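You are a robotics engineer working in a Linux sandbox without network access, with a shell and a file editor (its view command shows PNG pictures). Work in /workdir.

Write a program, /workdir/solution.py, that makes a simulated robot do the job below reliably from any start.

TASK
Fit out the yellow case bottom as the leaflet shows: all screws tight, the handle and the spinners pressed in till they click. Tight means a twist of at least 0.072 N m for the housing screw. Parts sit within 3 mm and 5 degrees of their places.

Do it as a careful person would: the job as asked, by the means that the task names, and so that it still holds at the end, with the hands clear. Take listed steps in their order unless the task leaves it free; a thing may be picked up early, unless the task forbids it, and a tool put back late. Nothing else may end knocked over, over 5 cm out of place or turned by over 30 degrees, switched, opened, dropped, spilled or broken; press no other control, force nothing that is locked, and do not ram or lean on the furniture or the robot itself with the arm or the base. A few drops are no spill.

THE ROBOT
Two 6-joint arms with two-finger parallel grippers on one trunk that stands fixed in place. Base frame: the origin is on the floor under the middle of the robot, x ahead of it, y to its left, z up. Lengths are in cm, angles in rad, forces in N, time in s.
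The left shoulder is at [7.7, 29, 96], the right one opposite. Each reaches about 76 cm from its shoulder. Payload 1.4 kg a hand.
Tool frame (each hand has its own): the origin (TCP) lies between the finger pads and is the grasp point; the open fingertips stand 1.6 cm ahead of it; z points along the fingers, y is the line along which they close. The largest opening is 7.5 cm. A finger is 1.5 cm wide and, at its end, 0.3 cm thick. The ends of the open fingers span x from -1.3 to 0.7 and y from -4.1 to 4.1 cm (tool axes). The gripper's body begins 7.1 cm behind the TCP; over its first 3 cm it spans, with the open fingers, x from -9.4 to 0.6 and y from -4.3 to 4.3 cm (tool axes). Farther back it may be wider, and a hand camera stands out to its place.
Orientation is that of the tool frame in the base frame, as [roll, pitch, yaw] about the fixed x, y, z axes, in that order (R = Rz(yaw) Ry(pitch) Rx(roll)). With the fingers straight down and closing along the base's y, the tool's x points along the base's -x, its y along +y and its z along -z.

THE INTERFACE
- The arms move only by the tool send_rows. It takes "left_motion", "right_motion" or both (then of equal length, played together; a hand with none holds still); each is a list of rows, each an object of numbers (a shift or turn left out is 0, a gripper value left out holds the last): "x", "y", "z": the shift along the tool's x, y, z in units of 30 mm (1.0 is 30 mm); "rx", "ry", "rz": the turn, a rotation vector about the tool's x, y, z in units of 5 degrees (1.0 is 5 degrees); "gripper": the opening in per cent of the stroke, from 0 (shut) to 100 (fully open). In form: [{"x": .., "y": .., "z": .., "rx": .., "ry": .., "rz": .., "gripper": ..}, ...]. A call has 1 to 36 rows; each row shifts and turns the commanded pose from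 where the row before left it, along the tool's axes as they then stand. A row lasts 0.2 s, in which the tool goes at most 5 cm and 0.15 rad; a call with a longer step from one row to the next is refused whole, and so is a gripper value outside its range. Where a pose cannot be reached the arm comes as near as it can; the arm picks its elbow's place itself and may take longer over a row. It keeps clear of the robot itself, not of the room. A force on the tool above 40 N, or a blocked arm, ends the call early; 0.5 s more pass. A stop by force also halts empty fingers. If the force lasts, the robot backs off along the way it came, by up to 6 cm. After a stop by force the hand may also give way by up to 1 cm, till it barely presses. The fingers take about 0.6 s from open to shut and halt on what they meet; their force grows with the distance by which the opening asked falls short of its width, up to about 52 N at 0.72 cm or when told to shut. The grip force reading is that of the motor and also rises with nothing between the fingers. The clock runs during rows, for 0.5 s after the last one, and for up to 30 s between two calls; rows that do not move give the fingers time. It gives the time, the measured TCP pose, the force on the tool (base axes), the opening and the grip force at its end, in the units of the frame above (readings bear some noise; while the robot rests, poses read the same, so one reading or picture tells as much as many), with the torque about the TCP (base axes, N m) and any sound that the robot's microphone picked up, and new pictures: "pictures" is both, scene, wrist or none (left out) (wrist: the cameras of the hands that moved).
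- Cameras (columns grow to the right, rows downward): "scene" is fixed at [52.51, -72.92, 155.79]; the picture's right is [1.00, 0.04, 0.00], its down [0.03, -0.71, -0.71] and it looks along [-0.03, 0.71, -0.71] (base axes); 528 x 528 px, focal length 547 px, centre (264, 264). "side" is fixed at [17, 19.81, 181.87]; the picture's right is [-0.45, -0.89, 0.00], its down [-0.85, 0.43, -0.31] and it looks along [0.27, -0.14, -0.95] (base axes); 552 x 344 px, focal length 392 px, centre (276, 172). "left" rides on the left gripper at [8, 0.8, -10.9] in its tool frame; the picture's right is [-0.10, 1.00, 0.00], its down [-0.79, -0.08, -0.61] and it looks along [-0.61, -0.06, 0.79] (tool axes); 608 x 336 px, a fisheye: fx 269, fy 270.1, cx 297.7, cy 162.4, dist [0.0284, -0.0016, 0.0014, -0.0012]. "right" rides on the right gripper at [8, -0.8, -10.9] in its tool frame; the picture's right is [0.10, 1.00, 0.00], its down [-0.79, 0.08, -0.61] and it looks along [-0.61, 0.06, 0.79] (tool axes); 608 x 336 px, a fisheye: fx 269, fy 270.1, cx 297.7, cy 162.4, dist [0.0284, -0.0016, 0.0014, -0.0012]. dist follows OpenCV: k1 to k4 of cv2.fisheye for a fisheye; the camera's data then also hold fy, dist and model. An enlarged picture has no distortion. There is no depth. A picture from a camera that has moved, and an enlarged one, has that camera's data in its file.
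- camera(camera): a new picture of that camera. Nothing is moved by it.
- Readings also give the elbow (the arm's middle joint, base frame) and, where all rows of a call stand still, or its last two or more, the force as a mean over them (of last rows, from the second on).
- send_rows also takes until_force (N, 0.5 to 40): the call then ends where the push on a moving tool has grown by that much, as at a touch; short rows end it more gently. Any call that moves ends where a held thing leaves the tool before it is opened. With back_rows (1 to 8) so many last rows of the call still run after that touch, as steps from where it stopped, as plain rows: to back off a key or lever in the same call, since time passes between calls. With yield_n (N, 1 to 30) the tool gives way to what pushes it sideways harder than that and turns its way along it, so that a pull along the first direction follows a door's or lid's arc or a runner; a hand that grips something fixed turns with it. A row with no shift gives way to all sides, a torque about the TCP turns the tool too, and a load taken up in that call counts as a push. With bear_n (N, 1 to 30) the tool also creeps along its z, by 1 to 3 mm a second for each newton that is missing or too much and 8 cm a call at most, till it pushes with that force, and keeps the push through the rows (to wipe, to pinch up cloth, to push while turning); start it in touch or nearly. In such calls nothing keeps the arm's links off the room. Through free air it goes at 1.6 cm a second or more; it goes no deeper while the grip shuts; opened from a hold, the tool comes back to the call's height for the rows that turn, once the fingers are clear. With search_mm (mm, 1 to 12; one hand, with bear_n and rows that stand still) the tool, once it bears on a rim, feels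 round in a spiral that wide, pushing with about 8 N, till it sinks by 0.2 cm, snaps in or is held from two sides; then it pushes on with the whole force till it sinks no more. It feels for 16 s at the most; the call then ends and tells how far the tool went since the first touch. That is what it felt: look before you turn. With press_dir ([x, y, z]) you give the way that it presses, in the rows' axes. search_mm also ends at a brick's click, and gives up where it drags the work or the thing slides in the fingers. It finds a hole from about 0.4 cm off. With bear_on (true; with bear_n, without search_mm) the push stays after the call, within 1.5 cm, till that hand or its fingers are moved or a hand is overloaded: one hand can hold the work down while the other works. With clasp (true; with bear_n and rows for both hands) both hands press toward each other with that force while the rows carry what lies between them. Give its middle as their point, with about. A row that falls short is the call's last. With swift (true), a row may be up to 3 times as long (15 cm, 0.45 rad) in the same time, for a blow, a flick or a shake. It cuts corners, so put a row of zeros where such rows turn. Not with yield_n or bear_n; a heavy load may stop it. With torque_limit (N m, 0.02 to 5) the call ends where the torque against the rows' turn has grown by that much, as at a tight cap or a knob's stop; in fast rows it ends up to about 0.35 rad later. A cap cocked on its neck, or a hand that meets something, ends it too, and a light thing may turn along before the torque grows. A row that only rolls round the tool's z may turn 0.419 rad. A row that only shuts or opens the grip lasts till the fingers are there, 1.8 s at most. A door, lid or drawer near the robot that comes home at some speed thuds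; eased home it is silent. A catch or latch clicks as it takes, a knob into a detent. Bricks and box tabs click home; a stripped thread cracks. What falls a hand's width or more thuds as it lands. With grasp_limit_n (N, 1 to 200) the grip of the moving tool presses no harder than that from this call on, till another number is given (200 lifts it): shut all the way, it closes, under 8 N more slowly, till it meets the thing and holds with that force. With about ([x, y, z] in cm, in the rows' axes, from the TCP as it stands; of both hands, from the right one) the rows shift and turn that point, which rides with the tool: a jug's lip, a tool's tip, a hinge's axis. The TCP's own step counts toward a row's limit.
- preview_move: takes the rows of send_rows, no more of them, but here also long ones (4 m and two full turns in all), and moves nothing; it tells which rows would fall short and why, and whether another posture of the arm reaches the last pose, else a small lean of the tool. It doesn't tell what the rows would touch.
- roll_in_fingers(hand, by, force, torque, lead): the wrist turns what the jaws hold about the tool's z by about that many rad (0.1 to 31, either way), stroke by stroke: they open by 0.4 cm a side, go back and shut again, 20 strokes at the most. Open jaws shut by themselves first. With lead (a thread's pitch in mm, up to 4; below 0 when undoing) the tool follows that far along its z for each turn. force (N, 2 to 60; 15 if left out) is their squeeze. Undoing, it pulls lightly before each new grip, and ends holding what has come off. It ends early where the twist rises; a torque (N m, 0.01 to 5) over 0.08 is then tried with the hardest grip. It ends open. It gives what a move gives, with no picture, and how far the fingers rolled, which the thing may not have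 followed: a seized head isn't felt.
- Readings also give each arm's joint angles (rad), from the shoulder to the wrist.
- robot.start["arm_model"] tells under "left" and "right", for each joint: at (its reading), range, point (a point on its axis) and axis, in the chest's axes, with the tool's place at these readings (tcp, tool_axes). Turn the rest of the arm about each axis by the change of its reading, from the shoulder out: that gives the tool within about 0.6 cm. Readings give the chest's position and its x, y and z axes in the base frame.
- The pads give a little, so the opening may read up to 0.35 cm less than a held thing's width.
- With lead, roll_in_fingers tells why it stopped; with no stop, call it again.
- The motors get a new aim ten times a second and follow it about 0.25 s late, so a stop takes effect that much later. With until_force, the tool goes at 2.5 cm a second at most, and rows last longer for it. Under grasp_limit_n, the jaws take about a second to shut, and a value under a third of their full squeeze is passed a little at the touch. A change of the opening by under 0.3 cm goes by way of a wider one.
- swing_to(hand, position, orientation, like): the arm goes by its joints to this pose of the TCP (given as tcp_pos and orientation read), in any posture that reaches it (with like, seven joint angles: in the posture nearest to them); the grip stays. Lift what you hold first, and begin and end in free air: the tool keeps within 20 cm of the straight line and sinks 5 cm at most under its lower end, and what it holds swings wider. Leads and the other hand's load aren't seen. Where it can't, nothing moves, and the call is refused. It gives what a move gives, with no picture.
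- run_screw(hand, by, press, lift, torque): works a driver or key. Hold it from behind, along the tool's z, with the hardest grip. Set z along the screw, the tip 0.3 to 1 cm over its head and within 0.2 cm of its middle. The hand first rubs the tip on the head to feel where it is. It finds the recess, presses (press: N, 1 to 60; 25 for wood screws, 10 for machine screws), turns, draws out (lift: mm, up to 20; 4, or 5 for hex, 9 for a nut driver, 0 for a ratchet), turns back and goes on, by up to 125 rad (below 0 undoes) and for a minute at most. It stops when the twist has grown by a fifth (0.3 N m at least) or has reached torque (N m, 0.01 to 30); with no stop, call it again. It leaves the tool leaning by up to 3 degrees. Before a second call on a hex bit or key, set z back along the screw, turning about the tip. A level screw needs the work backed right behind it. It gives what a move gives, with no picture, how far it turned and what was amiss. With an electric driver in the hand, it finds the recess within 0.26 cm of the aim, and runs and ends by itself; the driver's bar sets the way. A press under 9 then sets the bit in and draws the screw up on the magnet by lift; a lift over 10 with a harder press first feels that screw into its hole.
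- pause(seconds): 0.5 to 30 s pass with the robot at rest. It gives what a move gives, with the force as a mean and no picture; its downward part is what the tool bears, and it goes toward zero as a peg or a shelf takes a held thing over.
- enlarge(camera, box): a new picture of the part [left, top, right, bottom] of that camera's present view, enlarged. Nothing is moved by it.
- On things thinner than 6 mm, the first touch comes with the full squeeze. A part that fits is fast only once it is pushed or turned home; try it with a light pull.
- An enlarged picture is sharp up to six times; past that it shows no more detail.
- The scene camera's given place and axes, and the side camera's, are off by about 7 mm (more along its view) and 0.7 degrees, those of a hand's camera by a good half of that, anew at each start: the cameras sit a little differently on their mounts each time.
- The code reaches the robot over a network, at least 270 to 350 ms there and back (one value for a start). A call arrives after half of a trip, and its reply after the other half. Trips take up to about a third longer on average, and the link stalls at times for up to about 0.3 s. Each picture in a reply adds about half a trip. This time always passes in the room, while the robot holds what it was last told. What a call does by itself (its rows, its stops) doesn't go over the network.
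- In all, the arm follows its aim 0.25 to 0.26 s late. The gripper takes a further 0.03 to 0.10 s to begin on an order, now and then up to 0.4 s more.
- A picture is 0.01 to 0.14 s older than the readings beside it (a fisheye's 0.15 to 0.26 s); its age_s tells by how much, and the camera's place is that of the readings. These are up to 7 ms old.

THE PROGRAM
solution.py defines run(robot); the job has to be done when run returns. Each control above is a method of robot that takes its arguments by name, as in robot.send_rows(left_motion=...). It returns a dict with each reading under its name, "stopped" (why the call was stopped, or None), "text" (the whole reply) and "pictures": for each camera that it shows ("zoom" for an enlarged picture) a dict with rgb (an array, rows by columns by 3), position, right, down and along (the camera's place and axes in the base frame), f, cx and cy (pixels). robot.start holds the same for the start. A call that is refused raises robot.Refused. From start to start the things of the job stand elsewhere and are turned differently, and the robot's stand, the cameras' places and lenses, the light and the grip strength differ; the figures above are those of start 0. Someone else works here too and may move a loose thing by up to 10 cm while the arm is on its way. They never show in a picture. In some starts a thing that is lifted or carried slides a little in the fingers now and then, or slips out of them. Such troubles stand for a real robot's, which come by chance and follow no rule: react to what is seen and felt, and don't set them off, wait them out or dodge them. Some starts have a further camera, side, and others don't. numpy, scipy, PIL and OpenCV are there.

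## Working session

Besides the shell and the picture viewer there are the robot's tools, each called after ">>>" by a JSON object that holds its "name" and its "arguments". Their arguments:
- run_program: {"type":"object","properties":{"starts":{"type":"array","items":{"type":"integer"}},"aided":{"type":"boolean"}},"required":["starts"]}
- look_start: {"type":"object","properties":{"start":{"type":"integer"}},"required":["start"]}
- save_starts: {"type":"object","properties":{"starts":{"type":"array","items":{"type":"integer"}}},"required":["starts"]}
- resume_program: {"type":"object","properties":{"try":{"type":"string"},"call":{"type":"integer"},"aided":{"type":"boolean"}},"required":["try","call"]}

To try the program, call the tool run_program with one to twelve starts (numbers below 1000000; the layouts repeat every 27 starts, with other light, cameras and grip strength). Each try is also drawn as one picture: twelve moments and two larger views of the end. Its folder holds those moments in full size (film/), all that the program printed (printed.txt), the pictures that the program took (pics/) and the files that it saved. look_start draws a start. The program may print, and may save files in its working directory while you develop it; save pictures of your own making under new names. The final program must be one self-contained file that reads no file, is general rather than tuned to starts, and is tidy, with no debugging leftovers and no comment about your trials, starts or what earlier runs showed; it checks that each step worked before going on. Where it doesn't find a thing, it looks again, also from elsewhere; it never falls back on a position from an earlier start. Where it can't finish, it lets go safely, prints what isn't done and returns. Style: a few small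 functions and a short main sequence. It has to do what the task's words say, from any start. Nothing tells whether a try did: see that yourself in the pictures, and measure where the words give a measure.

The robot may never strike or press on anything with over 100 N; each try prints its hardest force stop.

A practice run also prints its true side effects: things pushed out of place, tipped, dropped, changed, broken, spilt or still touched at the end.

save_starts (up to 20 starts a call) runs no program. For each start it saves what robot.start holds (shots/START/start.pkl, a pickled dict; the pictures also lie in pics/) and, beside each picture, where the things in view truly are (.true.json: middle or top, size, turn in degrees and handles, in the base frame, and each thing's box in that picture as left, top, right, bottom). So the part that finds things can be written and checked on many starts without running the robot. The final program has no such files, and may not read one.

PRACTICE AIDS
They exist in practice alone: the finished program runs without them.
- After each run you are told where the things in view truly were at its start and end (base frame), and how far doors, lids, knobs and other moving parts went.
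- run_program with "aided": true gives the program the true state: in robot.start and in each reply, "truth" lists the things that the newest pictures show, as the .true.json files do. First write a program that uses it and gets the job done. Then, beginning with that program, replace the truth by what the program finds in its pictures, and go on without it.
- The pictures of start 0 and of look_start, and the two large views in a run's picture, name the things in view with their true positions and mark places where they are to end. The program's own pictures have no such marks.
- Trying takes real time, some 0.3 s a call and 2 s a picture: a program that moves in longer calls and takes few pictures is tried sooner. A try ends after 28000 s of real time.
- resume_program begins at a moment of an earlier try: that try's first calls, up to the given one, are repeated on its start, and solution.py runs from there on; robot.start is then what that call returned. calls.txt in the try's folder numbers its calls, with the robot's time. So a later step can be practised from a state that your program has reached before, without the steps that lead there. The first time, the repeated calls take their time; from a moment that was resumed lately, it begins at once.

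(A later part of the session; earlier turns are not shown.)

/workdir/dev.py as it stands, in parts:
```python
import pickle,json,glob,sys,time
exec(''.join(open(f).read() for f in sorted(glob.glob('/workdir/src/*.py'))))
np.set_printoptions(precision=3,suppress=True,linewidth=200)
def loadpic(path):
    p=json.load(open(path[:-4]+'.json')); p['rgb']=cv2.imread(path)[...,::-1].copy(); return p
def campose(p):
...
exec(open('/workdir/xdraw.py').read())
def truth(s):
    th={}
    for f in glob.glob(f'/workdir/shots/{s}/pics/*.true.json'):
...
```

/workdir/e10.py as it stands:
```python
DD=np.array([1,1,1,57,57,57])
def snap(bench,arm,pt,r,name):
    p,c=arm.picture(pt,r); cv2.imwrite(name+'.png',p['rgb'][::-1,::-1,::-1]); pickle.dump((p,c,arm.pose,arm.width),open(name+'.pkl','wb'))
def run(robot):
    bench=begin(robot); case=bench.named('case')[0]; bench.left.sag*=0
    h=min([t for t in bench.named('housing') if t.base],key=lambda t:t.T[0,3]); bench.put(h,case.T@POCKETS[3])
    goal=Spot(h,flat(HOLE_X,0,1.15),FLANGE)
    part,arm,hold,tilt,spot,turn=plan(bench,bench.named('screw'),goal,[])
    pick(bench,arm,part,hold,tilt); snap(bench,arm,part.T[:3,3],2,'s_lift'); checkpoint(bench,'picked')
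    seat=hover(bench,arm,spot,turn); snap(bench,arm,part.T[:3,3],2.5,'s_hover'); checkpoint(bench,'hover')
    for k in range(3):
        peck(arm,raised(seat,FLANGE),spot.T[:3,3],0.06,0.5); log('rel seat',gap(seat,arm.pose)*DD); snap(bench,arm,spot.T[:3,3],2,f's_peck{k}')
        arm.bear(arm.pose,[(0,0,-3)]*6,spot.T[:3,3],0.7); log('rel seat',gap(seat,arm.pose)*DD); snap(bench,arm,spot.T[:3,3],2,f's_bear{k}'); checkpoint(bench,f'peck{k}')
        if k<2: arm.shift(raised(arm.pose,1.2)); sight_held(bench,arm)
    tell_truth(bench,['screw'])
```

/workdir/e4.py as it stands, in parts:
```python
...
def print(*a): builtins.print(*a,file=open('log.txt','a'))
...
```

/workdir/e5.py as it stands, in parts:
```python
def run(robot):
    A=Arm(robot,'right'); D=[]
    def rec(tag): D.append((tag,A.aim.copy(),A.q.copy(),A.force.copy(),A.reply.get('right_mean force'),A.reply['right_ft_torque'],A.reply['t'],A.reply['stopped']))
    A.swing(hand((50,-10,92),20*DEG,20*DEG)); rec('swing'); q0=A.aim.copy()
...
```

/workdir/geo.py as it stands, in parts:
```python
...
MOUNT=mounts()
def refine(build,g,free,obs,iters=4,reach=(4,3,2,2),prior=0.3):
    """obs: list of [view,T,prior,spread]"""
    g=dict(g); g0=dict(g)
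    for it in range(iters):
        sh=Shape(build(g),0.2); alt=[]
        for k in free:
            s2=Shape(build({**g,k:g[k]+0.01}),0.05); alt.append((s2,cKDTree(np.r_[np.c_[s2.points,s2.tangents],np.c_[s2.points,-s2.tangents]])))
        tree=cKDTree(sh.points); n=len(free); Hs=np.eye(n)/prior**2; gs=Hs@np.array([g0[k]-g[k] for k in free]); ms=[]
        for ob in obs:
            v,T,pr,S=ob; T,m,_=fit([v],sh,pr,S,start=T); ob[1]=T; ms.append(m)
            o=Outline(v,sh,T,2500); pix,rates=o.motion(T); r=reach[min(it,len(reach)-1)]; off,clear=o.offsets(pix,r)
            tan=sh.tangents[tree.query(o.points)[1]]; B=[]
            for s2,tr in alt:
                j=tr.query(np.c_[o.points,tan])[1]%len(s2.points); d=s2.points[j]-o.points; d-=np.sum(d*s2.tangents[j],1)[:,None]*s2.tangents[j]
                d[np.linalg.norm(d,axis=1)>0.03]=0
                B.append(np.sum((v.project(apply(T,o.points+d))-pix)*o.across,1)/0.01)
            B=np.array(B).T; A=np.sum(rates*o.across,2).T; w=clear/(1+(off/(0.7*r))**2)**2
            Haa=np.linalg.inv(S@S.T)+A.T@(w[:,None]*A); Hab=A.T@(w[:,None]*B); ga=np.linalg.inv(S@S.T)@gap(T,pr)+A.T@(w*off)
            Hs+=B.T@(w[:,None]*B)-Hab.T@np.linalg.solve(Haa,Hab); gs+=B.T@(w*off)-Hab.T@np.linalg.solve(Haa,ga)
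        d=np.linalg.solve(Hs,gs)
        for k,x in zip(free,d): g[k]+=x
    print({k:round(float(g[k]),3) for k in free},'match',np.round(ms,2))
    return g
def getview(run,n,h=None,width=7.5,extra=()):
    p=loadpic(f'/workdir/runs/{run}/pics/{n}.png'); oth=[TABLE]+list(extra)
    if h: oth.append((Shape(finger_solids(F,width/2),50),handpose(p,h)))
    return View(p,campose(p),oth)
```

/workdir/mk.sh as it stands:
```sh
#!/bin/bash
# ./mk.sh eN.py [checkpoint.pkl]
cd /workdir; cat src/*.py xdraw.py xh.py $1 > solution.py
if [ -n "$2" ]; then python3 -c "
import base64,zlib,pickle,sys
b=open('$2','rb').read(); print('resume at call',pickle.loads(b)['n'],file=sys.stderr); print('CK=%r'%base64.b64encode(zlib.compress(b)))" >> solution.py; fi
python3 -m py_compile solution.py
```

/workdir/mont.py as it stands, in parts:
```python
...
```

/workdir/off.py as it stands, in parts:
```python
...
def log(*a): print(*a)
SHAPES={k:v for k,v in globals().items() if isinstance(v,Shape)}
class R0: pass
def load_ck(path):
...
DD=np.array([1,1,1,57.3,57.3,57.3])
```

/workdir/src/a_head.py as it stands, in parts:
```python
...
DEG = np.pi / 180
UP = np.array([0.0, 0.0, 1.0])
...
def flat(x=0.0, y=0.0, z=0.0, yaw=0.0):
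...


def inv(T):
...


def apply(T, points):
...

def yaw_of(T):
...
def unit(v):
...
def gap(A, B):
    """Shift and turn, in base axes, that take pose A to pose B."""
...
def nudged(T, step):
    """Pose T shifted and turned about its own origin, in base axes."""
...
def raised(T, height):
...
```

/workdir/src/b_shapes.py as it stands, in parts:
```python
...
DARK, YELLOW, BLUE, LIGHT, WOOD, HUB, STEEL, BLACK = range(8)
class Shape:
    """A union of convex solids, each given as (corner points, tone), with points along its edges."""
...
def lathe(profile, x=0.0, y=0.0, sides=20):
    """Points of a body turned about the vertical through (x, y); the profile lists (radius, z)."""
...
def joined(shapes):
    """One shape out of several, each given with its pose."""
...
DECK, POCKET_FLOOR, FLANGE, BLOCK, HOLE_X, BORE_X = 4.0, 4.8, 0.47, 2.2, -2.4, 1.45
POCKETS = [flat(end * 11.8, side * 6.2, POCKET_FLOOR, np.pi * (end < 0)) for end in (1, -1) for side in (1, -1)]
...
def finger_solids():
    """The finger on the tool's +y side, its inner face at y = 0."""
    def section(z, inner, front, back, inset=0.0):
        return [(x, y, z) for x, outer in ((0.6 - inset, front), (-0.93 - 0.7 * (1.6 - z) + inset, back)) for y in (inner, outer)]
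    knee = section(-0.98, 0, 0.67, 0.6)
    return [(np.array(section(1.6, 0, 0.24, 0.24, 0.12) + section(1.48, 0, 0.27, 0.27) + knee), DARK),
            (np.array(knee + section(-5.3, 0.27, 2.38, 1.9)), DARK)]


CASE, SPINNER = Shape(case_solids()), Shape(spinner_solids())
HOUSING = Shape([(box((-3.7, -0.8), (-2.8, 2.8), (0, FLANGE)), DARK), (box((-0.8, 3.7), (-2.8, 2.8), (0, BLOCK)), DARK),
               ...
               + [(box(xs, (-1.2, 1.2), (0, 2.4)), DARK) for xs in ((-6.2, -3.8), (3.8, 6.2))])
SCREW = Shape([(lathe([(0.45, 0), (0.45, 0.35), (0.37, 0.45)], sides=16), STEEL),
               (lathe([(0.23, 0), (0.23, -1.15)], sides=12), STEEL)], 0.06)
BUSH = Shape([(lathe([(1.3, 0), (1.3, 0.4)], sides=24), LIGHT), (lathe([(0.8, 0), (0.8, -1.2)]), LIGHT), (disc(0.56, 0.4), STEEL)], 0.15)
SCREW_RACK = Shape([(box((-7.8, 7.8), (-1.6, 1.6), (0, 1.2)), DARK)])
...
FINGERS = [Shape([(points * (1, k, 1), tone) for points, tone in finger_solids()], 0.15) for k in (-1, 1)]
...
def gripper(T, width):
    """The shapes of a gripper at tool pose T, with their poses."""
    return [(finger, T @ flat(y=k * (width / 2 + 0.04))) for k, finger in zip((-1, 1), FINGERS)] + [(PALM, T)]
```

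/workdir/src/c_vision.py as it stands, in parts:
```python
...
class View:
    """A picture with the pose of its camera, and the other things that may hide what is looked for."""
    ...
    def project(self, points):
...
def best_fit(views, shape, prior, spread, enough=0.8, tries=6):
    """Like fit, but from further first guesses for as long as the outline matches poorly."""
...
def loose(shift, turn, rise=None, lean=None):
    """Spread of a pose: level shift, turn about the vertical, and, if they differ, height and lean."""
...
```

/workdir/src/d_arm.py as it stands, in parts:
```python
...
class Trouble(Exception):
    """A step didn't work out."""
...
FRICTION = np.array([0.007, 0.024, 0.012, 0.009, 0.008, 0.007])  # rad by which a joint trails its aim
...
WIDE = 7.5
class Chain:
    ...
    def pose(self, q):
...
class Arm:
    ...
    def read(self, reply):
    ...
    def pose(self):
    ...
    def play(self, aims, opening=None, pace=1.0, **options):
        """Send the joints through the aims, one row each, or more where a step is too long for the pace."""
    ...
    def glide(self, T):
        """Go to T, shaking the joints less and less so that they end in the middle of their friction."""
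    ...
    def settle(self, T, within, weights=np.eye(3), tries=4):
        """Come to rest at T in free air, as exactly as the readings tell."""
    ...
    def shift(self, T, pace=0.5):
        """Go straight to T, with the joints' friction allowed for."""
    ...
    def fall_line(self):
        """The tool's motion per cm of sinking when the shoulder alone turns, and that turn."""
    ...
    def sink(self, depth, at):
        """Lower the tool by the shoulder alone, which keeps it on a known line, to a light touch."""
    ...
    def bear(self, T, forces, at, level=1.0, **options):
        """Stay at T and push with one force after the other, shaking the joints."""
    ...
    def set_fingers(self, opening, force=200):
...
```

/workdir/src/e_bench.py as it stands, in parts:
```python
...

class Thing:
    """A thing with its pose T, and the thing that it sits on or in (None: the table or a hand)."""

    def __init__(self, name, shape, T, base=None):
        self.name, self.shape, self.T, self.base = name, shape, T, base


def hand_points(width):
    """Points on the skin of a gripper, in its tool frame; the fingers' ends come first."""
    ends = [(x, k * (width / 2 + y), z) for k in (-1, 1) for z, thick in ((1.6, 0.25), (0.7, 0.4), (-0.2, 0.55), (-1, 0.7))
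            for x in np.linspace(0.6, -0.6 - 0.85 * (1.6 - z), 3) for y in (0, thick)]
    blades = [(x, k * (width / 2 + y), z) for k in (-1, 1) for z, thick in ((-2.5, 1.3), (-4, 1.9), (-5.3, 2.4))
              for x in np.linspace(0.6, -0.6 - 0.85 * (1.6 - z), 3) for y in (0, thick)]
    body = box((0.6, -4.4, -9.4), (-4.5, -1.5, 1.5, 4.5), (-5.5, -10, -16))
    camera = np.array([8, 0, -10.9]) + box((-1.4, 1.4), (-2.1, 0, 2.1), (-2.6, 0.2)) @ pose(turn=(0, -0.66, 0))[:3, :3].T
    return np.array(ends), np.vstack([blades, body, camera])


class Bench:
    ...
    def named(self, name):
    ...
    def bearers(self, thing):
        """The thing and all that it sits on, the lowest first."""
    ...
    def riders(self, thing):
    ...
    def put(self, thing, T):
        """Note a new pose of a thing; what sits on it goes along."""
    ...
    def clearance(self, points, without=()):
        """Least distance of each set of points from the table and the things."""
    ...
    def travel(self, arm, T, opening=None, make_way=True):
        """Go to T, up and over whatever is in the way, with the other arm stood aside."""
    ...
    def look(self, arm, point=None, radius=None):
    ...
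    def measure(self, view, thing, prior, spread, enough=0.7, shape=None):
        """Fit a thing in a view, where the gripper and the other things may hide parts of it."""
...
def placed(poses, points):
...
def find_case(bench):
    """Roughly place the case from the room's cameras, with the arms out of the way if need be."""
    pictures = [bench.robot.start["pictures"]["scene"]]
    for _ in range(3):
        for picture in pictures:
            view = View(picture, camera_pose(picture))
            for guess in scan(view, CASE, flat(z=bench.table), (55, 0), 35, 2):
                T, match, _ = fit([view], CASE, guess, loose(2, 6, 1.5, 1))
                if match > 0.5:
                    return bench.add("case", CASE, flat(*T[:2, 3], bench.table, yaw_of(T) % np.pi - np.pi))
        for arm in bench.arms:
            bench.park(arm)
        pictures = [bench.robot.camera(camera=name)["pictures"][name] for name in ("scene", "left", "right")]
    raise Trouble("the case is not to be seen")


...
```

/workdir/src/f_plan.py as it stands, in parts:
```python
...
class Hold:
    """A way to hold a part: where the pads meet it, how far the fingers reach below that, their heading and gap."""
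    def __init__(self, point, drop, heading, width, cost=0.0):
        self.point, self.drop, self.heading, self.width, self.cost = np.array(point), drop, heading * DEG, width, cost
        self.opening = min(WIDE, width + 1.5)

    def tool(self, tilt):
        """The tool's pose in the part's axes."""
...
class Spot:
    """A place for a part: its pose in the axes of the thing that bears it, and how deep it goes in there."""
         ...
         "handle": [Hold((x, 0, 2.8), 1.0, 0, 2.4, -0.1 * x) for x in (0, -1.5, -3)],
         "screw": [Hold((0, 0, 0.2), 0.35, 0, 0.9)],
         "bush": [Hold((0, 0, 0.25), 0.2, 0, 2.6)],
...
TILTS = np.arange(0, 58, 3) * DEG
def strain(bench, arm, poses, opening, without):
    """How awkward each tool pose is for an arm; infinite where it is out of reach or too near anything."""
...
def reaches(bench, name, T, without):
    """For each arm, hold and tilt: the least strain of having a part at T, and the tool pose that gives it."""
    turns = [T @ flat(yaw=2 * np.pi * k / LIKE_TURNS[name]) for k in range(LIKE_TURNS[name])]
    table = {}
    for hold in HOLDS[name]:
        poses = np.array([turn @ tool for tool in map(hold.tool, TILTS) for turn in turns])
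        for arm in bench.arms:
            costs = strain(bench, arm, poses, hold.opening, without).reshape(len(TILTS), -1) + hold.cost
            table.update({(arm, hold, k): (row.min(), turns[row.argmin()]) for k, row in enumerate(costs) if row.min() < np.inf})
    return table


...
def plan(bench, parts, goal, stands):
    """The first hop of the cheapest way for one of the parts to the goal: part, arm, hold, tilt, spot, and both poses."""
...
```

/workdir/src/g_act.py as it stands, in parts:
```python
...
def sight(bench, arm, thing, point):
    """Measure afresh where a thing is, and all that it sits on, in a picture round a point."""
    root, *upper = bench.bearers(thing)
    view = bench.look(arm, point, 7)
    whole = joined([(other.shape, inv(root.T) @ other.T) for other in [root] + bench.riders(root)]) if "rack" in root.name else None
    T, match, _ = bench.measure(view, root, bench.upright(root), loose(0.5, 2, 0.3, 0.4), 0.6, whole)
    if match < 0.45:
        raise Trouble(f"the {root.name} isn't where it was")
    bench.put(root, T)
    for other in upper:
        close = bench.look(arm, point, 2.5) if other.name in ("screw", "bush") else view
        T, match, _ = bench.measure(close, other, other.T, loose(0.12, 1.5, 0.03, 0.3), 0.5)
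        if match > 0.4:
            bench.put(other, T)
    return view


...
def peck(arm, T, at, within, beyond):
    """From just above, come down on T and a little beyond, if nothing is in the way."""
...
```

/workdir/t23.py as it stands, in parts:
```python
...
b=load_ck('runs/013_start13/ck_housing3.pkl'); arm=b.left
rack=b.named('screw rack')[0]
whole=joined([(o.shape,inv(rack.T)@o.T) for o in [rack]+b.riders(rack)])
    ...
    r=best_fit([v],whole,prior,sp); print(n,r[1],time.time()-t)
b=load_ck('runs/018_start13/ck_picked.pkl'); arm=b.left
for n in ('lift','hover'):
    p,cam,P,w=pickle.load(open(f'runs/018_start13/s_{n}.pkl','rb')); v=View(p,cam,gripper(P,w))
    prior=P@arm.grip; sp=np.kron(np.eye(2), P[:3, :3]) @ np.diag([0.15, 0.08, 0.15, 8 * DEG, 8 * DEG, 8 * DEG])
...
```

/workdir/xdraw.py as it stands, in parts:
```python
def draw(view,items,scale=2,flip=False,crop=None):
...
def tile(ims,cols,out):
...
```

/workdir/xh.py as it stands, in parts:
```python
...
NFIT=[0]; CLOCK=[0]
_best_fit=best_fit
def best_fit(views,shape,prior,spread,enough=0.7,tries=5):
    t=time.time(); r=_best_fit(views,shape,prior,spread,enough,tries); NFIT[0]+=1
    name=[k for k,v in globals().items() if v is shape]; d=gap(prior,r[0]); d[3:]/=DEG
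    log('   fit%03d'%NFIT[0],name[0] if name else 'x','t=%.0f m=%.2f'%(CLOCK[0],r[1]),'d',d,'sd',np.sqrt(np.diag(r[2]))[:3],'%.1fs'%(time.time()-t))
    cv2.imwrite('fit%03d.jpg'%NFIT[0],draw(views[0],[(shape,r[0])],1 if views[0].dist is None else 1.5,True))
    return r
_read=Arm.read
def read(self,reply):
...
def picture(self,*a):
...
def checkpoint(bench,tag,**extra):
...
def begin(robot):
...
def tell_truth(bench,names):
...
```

View /workdir/pics/m.png

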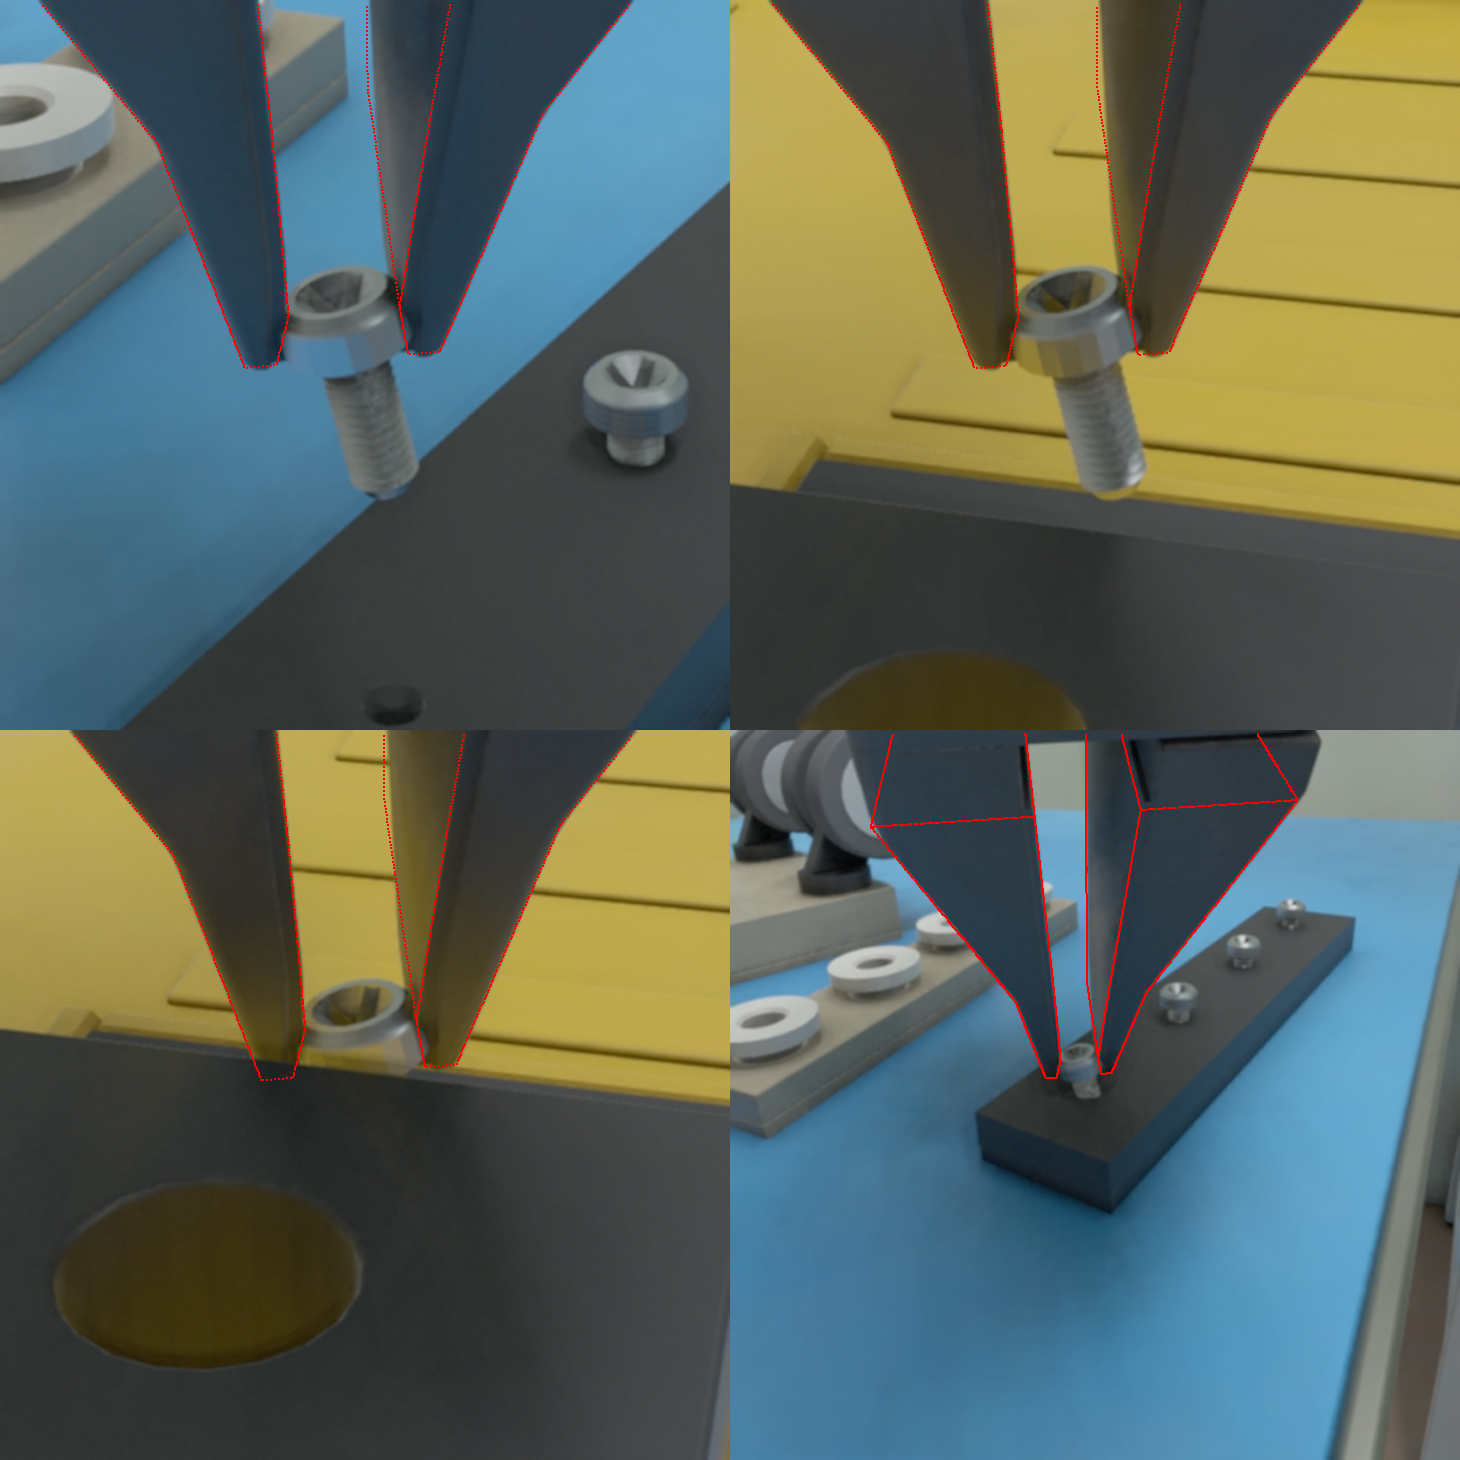

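```bash
cd /workdir; python3 - <<'EOF'
s=open('src/b_shapes.py').read()
a=s.index('    knee = section('); b=s.index('CASE, SPINNER = ')
s=s[:a]+'''    knee = section(-1.25, 0.1, 0.77, 0.6)
    tip = section(1.62, 0.12, 0.24, 0.24, 0.12) + section(1.5, 0.08, 0.3, 0.3) + section(0.85, 0, 0.1, 0.1)
    return [(np.array(tip + knee), DARK), (np.array(knee + section(-5.3, 0.32, 2.43, 1.9)), DARK)]


'''+s[b:]
s=s.replace("-0.93 - 0.7 * (1.6 - z) + inset","-0.78 - 0.72 * (1.6 - z) + inset").replace("(width / 2 + 0.04)","width / 2")
open('src/b_shapes.py','w').write(s)
EOF
grep -n "width / 2" src/b_shapes.py
cat > t24.py <<'EOF'
exec(open('off.py').read())
from scipy.spatial import cKDTree
src=open('geo.py').read(); exec(src[src.index('def refine'):src.index('def getview')].replace('Shape(build(g),0.2)','Shape(build(g),0.03)').replace('),0.05)','),0.01)'))
G=dict(r=.45,h=.27,rt=.35,rs=.25,zs=-1.05,re=.17,L=1.15,rm=.41,hm=.38)
def scr(g): return [(lathe([(g['r'],0),(g['r'],g['h']),(g['rm'],g['hm']),(g['rt'],.45)],sides=24),STEEL),(lathe([(g['rs'],0),(g['rs'],g['zs']),(g['re'],-g['L'])],sides=24),STEEL)]
b=load_ck('runs/018_start13/ck_picked.pkl'); arm=b.left; obs=[]
C=Shape(scr(G),.04)
for n in ('lift','hover'):
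    p,cam,P,w=pickle.load(open(f'runs/018_start13/s_{n}.pkl','rb')); v=View(p,cam,gripper(P,w-.02*0+.15))
    prior=P@arm.grip; sp=np.kron(np.eye(2), P[:3, :3]) @ np.diag([0.15, 0.08, 0.15, 8 * DEG, 8 * DEG, 8 * DEG])
    r=best_fit([v],C,prior,sp,1,12); print(r[1]); obs.append([v,r[0],prior,sp])
    if n=='lift':
        v=View(p,cam,[(SCREW_RACK,b.named('screw rack')[0].T)])
        s=max(b.named('screw'),key=lambda s:-np.linalg.norm(v.project(s.T[:3,3])-(608-530,608-340))); sp=loose(.4,1,.05,1)
        v.others=[]
        r=best_fit([v],C,s.T,sp,1,22); print(r[1]); obs.append([v,r[0],r[0],sp])
g=refine(scr,G,['h','rt','rs','zs','re','L','rm'],obs,6,(5,4,3,3,2),prior=0.05)
C=Shape(scr(g),.02); ims=[]
for v,T,pr,_ in obs:
    print(gap(pr,T)*DD); v.rgb=255*(v.rgb/255)**.6/1.3
    u=v.project(T[:3,3]); ims.append(draw(v,[(C,T)],3,True,(max(0,u[0]-90),u[1]-150,u[0]+90,u[1]+100)))
tile(ims,3,'pics/m.png')
EOF
python3 t24.py
```

```text
133:    return [(finger, T @ flat(y=k * width / 2)) for k, finger in zip((-1, 1), FINGERS)] + [(PALM, T)]
0.4
0.14285714285714285
0.4666666666666667
{'h': 0.34, 'rt': 0.375, 'rs': 0.252, 'zs': -1.021, 're': 0.151, 'L': 1.149, 'rm': 0.41} match [0.4  0.13 0.52]
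[-0.005  0.011 -0.071 -0.476 13.868 -1.843]
[-0.014 -0.046 -0.002  0.093  0.093 -0.006]
[ 0.014 -0.019 -0.017  3.553 12.952 -1.747]
```

View /workdir/pics/m.png

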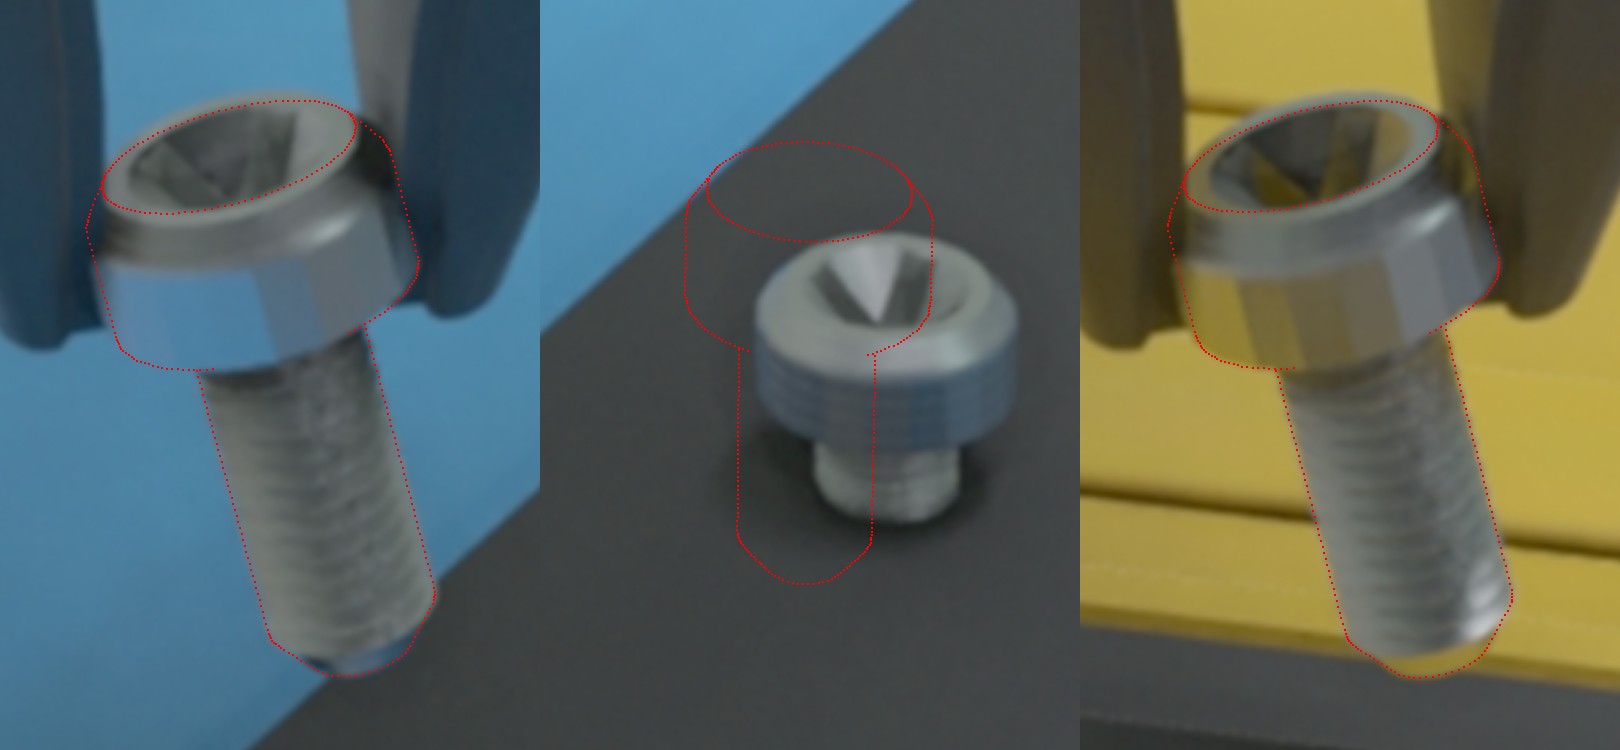

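```bash
cd /workdir; python3 - <<'EOF'
s=open('src/b_shapes.py').read()
a=s.index('SCREW = Shape('); b=s.index('BUSH = Shape(')
s=s[:a]+'''SCREW = Shape([(lathe([(0.45, 0), (0.45, 0.29), (0.36, 0.47)], sides=16), STEEL),
               (lathe([(0.25, 0), (0.25, -1.02), (0.16, -1.14)], sides=12), STEEL)], 0.06)
'''+s[b:]
open('src/b_shapes.py','w').write(s)
s=open('src/f_plan.py').read()
s=s.replace('"screw": [Hold((0, 0, 0.2), 0.35, 0, 0.9)],','"screw": [Hold((0, 0, 0.15), 0.46, 0, 0.9)],')
s=s.replace("self.opening = min(WIDE, width + 1.5)","self.opening = min(WIDE, width + (1.5 if width > 1 else 0.8))")
s=s.replace('''            costs = strain(bench, arm, poses, hold.opening, without).reshape(len(TILTS), -1) + hold.cost
''','''            costs = (strain(bench, arm, poses, hold.opening, without) + hidden).reshape(len(TILTS), -1) + hold.cost
''').replace('''        for arm in bench.arms:
            costs = (strain''','''        focus = apply(T, hold.point) - hold.drop * UP
        lines = focus + unit(placed(poses, CAMERA[None]) - focus) * np.arange(0.8, 6, 0.5)[:, None]
        hidden = bench.clearance(lines, without) < 0.2
        for arm in bench.arms:
            costs = (strain''')
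open('src/f_plan.py','w').write(s)
s=open('src/e_bench.py').read()
s=s.replace("camera = np.array([8, 0, -10.9]) + box","camera = CAMERA + box").replace("class Thing:","CAMERA = np.array([8, 0, -10.9])\n\n\nclass Thing:",1)
open('src/e_bench.py','w').write(s)
s=open('xh.py').read()
s=s.replace("def best_fit(views,shape,prior,spread,enough=0.7,tries=5):","def best_fit(views,shape,prior,spread,enough=0.8,tries=6):")
s=s.replace("    return r\n_read","""    v=views[0]; nm=lambda sh:[k for k,x in SHAPES.items() if x is sh][0] if any(x is sh for x in SHAPES.values()) else (sh.solids,sh.spacing)
    if shape is not None: pickle.dump(dict(pic={**v.raw,'rgb':cv2.imencode('.jpg',v.raw['rgb'],[1,97])[1]},cam=v.camera,others=[(nm(a),T) for a,T in v.others],shape=nm(shape),prior=prior,spread=spread,res=r,enough=enough),open('fit%03d.pkl'%NFIT[0],'wb'))
    return r
_vinit=View.__init__
def vinit(self,picture,*a):
    _vinit(self,picture,*a); self.raw=picture
View.__init__=vinit
_read""")
s=s.replace("SHAPES={k:v for k,v in globals().items() if isinstance(v,Shape)}","SHAPES={k:v for k,v in globals().items() if isinstance(v,Shape)}; SHAPES.update(F0=FINGERS[0],F1=FINGERS[1])")
s+='''def snap(bench,arm,pt,r,name):
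    p,c=arm.picture(pt,r); cv2.imwrite(name+'.jpg',(255*(p['rgb'][::-1,::-1,::-1]/255.)**0.65).astype(np.uint8)); pickle.dump((p,c,arm.pose,arm.width),open(name+'.pkl','wb'))
DD=np.array([1,1,1,57.3,57.3,57.3])
'''
open('xh.py','w').write(s)
s=open('off.py').read()
s=s.replace("class R0","SHAPES.update(F0=FINGERS[0],F1=FINGERS[1])\ndef shape_of(x): return SHAPES[x] if isinstance(x,str) else Shape(*x)\ndef load_fit(path):\n    d=pickle.load(open(path,'rb')); p=d['pic']; p['rgb']=cv2.imdecode(p['rgb'],1); d['view']=View(p,d['cam'],[(shape_of(a),T) for a,T in d['others']]); d['name']=d['shape'] if isinstance(d['shape'],str) else 'x'; d['shape']=shape_of(d['shape']); return d\nclass R0")
open('off.py','w').write(s)
EOF
cat > e11.py <<'EOF'
def sight(bench, arm, thing, point):
    root, *upper = bench.bearers(thing)
    view = bench.look(arm, point, 7)
    whole = joined([(other.shape, inv(root.T) @ other.T) for other in [root] + bench.riders(root)]) if "rack" in root.name else None
    T, match, _ = bench.measure(view, root, root.T, loose(0.4, 1.5, 0.3, 0.4), 0.8, whole)
    if match < 0.45:
        raise Trouble(f"the {root.name} isn't where it was")
    bench.put(root, T)
    for other in upper:
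        close = bench.look(arm, point, 4) if other.name in ("screw", "bush") else view
        T, match, _ = bench.measure(close, other, other.T, loose(0.12, 1.5, 0.03, 0.3), 0.7)
        if match > 0.4:
            bench.put(other, T)
def held(bench,arm):
    part=arm.held; view=bench.look(arm,part.T[:3,3]*0+apply(arm.pose@arm.grip,(0,0,-.4)),3.5); view.gripper=gripper(arm.pose,arm.width+.15)
    spread = np.kron(np.eye(2), arm.pose[:3, :3]) @ np.diag([0.1, 0.08, 0.1, 6 * DEG, 4 * DEG, 6 * DEG])
    T, match, _ = bench.measure(view, part, arm.pose @ arm.grip, spread, 0.7)
    H=flat(yaw=np.arctan2(-arm.pose[0,1],arm.pose[1,1]))
    log('    held: lean fwd,left',(inv(H)@T)[:2,2]*57,'origin in tool',(inv(arm.pose)@T)[:3,3],'w',arm.width)
    if match>.3: part.T,arm.grip=T,inv(arm.pose)@T
def turn(arm,axis,angle,down,opening=None,rise=0,**o):
    P=arm.pose; n=max(3,int(abs(angle)/0.11))
    poses=np.array([flat(*axis[:2],rise*k/n,angle*k/n)@flat(*-axis[:2])@P for k in range(n+1)])
    aims=arm.aims(poses,(0,0,-down),axis); way=np.gradient(aims,axis=0)
    aims=aims+FRICTION*np.tanh(way/0.002)
    arm.play([*aims,aims[-1]],opening,**o)
    log('    turn %.2f'%angle,gap(poses[-1],arm.pose)*DD,'lag',((aims[-1]-arm.q)*1000).round(),'F',arm.force,'M',arm.reply[arm.side+'_ft_torque'],'w',arm.width)
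def run(robot):
    bench=begin(robot); case=bench.named('case')[0]; bench.left.sag*=0
    h=min([t for t in bench.named('housing') if t.base],key=lambda t:t.T[0,3]); bench.put(h,case.T@POCKETS[3])
    goal=Spot(h,flat(HOLE_X,0,1.14),FLANGE)
    part,arm,hold,tilt,spot,tn=plan(bench,bench.named('screw'),goal,[])
    grasp=hold.tool(tilt)
    bench.travel(arm, raised(part.T @ grasp, 3.5), 2.6)
    sight(bench, arm, part, apply(part.T, hold.point))
    arm.glide(raised(part.T @ grasp, 1.2))
    sight(bench, arm, part, apply(part.T, hold.point))
    for k in range(3):
        T=part.T@grasp; line=arm.fall_line()[0]; W=np.diag([.35,1,0])@inv(flat(yaw=yaw_of(part.T)))[:3,:3]@np.r_[np.c_[np.eye(2),line[:2]],[[0,0,0]]]
        arm.settle(nudged(T, np.r_[-0.5 * line, 0, 0, 0]), 0.05, W, 5)
        arm.sink(arm.pose[2,3]-T[2,3]+0.25,part.T[:3,3])
        sight(bench, arm, part, apply(part.T, hold.point)); e=(inv(part.T)@arm.pose-grasp)[:3,3]; log('  at screw: ahead,left,up',e)
        snap(bench,arm,part.T[:3,3],2,f's0_at{k}')
        if abs(e[1])<.07 and abs(e[0])<.25: break
    P=arm.pose; arm.set_fingers(0,7); log('   closed',arm.width,gap(P,arm.pose)*DD); snap(bench,arm,part.T[:3,3],2,'s1_closed')
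    arm.set_fingers(0,30); log('   closed',arm.width,gap(P,arm.pose)*DD); 
    arm.held, arm.grip, part.base = part, inv(arm.pose) @ part.T, None
    snap(bench,arm,part.T[:3,3],2,'s2_closed'); checkpoint(bench,'closed')
    arm.shift(raised(arm.pose,2.5)); held(bench,arm); snap(bench,arm,part.T[:3,3],2,'s3_lift')
    seat=lambda: spot.T@tn@inv(arm.grip)
    bench.travel(arm, raised(seat(), spot.depth + 2)); held(bench,arm)
    arm.glide(raised(seat(), spot.depth + 0.7)); sight(bench,arm,h,spot.T[:3,3]); held(bench,arm)
    snap(bench,arm,spot.T[:3,3],2.5,'s4_hover'); checkpoint(bench,'hover')
    for k in range(4):
        peck(arm,raised(seat(),FLANGE),spot.T[:3,3],0.06,0.6); d=gap(seat(),arm.pose); log('rel seat',d*DD); snap(bench,arm,spot.T[:3,3],2,f's5_peck{k}')
        arm.bear(arm.pose,[(0,0,-3)]*6,spot.T[:3,3],0.7); d=gap(seat(),arm.pose); log('rel seat',d*DD); snap(bench,arm,spot.T[:3,3],2,f's5_peck{k}b'); checkpoint(bench,f'peck{k}')
        if d[2]<0.2: break
        arm.shift(raised(arm.pose,1.2)); sight(bench,arm,h,spot.T[:3,3]); held(bench,arm)
    tell_truth(bench,['screw'])
EOF
./mk.sh e11.py runs/013_start13/ck_housing3.pkl
```

```text
resume at call 109
```

```bash
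cd /workdir; ls runs | tail -8
```

```text
013_start4
014_start0
014_start13
015_start13
016_start13
016_start4
017_start13
018_start13
```

>>> {"name": "resume_program", "arguments": {"try": "013_start13", "call": 109, "aided": true}}

```text
start 13: the program ran to its end; ended at 314 s after 41 calls; force stops 0; side effects: cb screw0 is still touched; picture: runs/019_start13/film.png
truly, at the start (base frame, cm): case bottom middle [55.7, 1.4, 76.6], turned -92.0 degrees; swivel bush middle [46.6, -19.5, 75.2], turned -88.0 degrees; swivel bush middle [46.7, -23.5, 75.2], turned -88.0 degrees; wheel housing middle [54.9, 27.5, 75.1], turned -84.0 degrees; wheel housing middle [49.3, 38.5, 75.1], turned 126.0 degrees; swivel bush middle [46.8, -27.5, 75.2], turned -88.0 degrees; wheel housing middle [67.1, 28.6, 75.1], turned -89.0 degrees; swivel bush middle [46.9, -31.5, 75.2], turned -88.0 degrees; wheel housing middle [68.3, 37.8, 75.1], turned 92.0 degrees; housing screw middle [38.4, -20.9, 75.2], turned -97.0 degrees; twin spinner middle [56.6, -21.9, 78.3], turned -112.0 degrees; housing screw middle [37.9, -24.9, 75.2], turned -97.0 degrees; twin spinner middle [53.3, -30.3, 78.3], turned -112.0 degrees; housing screw middle [37.5, -28.8, 75.2], turned -97.0 degrees; twin spinner middle [65.0, -25.3, 78.3], turned -112.0 degrees; housing screw middle [37.0, -32.8, 75.2], turned -97.0 degrees
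truly, at the end (base frame, cm): case bottom middle [55.3, 1.7, 76.6], turned -92.0 degrees; swivel bush middle [46.6, -19.5, 75.2], turned -88.0 degrees; swivel bush middle [46.7, -23.5, 75.2], turned -88.0 degrees; wheel housing middle [54.9, 27.5, 75.1], turned -84.0 degrees; wheel housing middle [61.8, 13.4, 79.9], turned 89.0 degrees; swivel bush middle [46.8, -27.5, 75.2], turned -88.0 degrees; wheel housing middle [67.1, 28.6, 75.1], turned -89.0 degrees; swivel bush middle [46.9, -31.5, 75.2], turned -88.0 degrees; wheel housing middle [49.5, 13.6, 79.9], turned 88.0 degrees; housing screw middle [49.5, 11.2, 79.6], turned -71.0 degrees; twin spinner middle [56.6, -21.9, 78.3], turned -112.0 degrees; housing screw middle [37.8, -24.7, 75.2], turned -96.0 degrees; twin spinner middle [53.3, -30.3, 78.3], turned -112.0 degrees; housing screw middle [37.4, -28.6, 75.2], turned -95.0 degrees; twin spinner middle [65.0, -25.3, 78.3], turned -112.0 degrees; housing screw middle [37.0, -32.6, 75.2], turned -96.0 degrees
```

```bash
cd /workdir; cat runs/019_start13/log.txt; python3 mont.py pics/m.png 4 0.7 runs/019_start13/s?_*.jpg
```

```text
plan screw [ 39.17 -20.29  75.37] -> [50.09 12.37 79.9 ] goal left tilt 29.999999999999996 headings -54.523519115236724 -30.237388918246648 cost 1.93
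   fit037 x t=241 m=0.84 d [ 0.4  -0.03  0.34 -0.69 -0.16 -0.59] sd [0.01 0.03 0.02] 0.4s
   fit038 SCREW t=241 m=0.55 d [ 0.05 -0.04  0.01  0.01  0.01  0.  ] sd [0.02 0.03 0.03] 0.6s
    glide [-0.17  0.02  0.12  0.01  0.33  0.16] sag [-0.  1. -1. -2.  1. -2.] F [ 0.1 -0.5 -0.4]
   fit039 x t=247 m=0.85 d [ 0.09 -0.05  0.05 -0.16 -0.35  0.01] sd [0.01 0.03 0.02] 0.2s
   fit040 SCREW t=247 m=0.52 d [-0.01 -0.02  0.    0.   -0.   -0.02] sd [0.02 0.04 0.03] 0.5s
    glide [-0.04  0.21 -0.3   0.28  0.34 -0.02] sag [ 0.  1. -3. -1.  2. -2.] F [-1.6  1.7 -1.3]
    glide [-0.22  0.07 -0.14  0.06  0.25 -0.05] sag [-0.  3. -9.  1.  3. -2.] F [-2.5  3.8  0.6]
    glide [-0.12 -0.06 -0.12  0.11  0.1  -0.19] sag [-1.  2. -7. -0.  3. -2.] F [-0.2  0.7 -0.5]
    glide [ 0.06 -0.11  0.39 -0.28 -0.05 -0.03] sag [-1.  3. -4. -2.  4. -2.] F [-1.1  1.8 -0.2]
    sink 1.14 [-0.14  0.22 -0.82  0.71  0.38  0.06] F [-1.5  3.4  2.6]
   fit041 x t=264 m=0.83 d [-0.03 -0.02 -0.12  0.05 -0.03 -0.08] sd [0.01 0.03 0.01] 0.2s
   fit042 SCREW t=264 m=0.46 d [ 0.   -0.02  0.    0.01 -0.   -0.  ] sd [0.03 0.04 0.03] 0.6s
  at screw: ahead,left,up [-0.04  0.08  0.16]
    glide [-0.08  0.15 -0.21  0.46  0.24  0.09] sag [-1.  1. -3. -5.  3. -3.] F [0.1 0.6 0.1]
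    sink 0.54 [-0.02  0.03 -0.11  0.07 -0.01  0.03] F [-1.   0.5  3.4]
   fit043 x t=271 m=0.85 d [ 0.14 -0.04 -0.02 -0.02 -0.01  0.02] sd [0.01 0.03 0.02] 0.2s
   fit044 SCREW t=271 m=0.47 d [-0.03  0.06 -0.01 -0.05 -0.01  0.  ] sd [0.03 0.05 0.03] 0.5s
  at screw: ahead,left,up [-0.07 -0.02  0.2 ]
   closed 0.89 [-0.09 -0.25  0.02 -0.44  0.11 -0.09]
   closed 0.79 [-0.06 -0.24  0.02 -0.53  0.05 -0.09]
CHECKPOINT closed call 132 t 277.9
    shift [-0.1  -0.21  0.15 -0.45 -0.26 -0.14] F [-1.6  3.6  0.1]
   MOVED since reading 0.15 0.22
   fit045 SCREW t=281 m=0.48 d [-0.15 -0.09  0.08 10.07 -6.44  1.37] sd [0.03 0.06 0.04] 0.5s
    held: lean fwd,left [  3.17 -10.81] origin in tool [0.37 0.03 1.53] w 0.79
   fit046 SCREW t=288 m=0.56 d [ 0.01  0.01  0.02 -0.32  0.26 -0.81] sd [0.06 0.05 0.04] 0.7s
    held: lean fwd,left [0.81 0.03] origin in tool [0.36 0.04 1.52] w 0.79
    glide [-0.08  0.04 -0.12  0.1   0.01  0.09] sag [-1.  1. -5. -4.  2. -3.] F [-0.9  0.9 -0.8]
   fit047 CASE t=292 m=0.74 d [-0.17  0.08 -0.04 -0.01  0.02  0.11] sd [0.01 0.01 0.01] 1.4s
   fit048 HOUSING t=292 m=0.74 d [ 0.1   0.03 -0.03  0.13  0.33 -0.26] sd [0.02 0.01 0.01] 0.1s
   fit049 SCREW t=292 m=0.60 d [-0.01  0.01  0.03  0.66  0.09 -0.6 ] sd [0.05 0.04 0.03] 0.6s
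    held: lean fwd,left [ 0.52 -0.49] origin in tool [0.35 0.04 1.49] w 0.79
CHECKPOINT hover call 141 t 292.3
    glide [-0.13  0.14 -0.35  0.26  0.33  0.17] sag [-1. -1. -6. -3.  1. -3.] F [-0.3  0.6 -0.3]
    glide [ 0.15  0.07  0.07  0.09 -0.33  0.12] sag [-0. -0. -6. -1. -0. -3.] F [ 0.3 -0.4  0. ]
    glide [-0.01  0.14 -0.04  0.11 -0.03 -0.06] sag [ 1. -0. -7. -1.  0. -1.] F [-1.4  0.2  0.4]
    glide [ 0.07 -0.    0.03 -0.04 -0.15 -0.12] sag [ 1. -0. -7. -1.  0. -0.] F [-1.3 -0.3 -0.4]
    sink 1.13 [-0.28  0.   -1.15  0.19  1.34 -0.11] F [-1.1  0.8  2.8]
rel seat [-0.07 -0.04 -0.14  0.15  1.19 -0.23]
    bear (0, 0, -3) [ 0.   -0.13  0.    0.   -0.25 -0.11] F [-0.2  0.6  2.6] w 0.78
rel seat [-0.06 -0.2  -0.12  0.15  0.94 -0.34]
CHECKPOINT peck0 call 149 t 312.9
   TRUTH housing screw [49.5, 11.2, 79.6] -71.0 2 [78.8, 80.4]
   TRUTH housing screw [37.8, -24.7, 75.2] -96.0 0 [74.4, 76.0]
   TRUTH housing screw [37.4, -28.6, 75.2] -95.0 0 [74.4, 76.0]
   TRUTH housing screw [37.0, -32.6, 75.2] -96.0 0 [74.4, 76.0]
```

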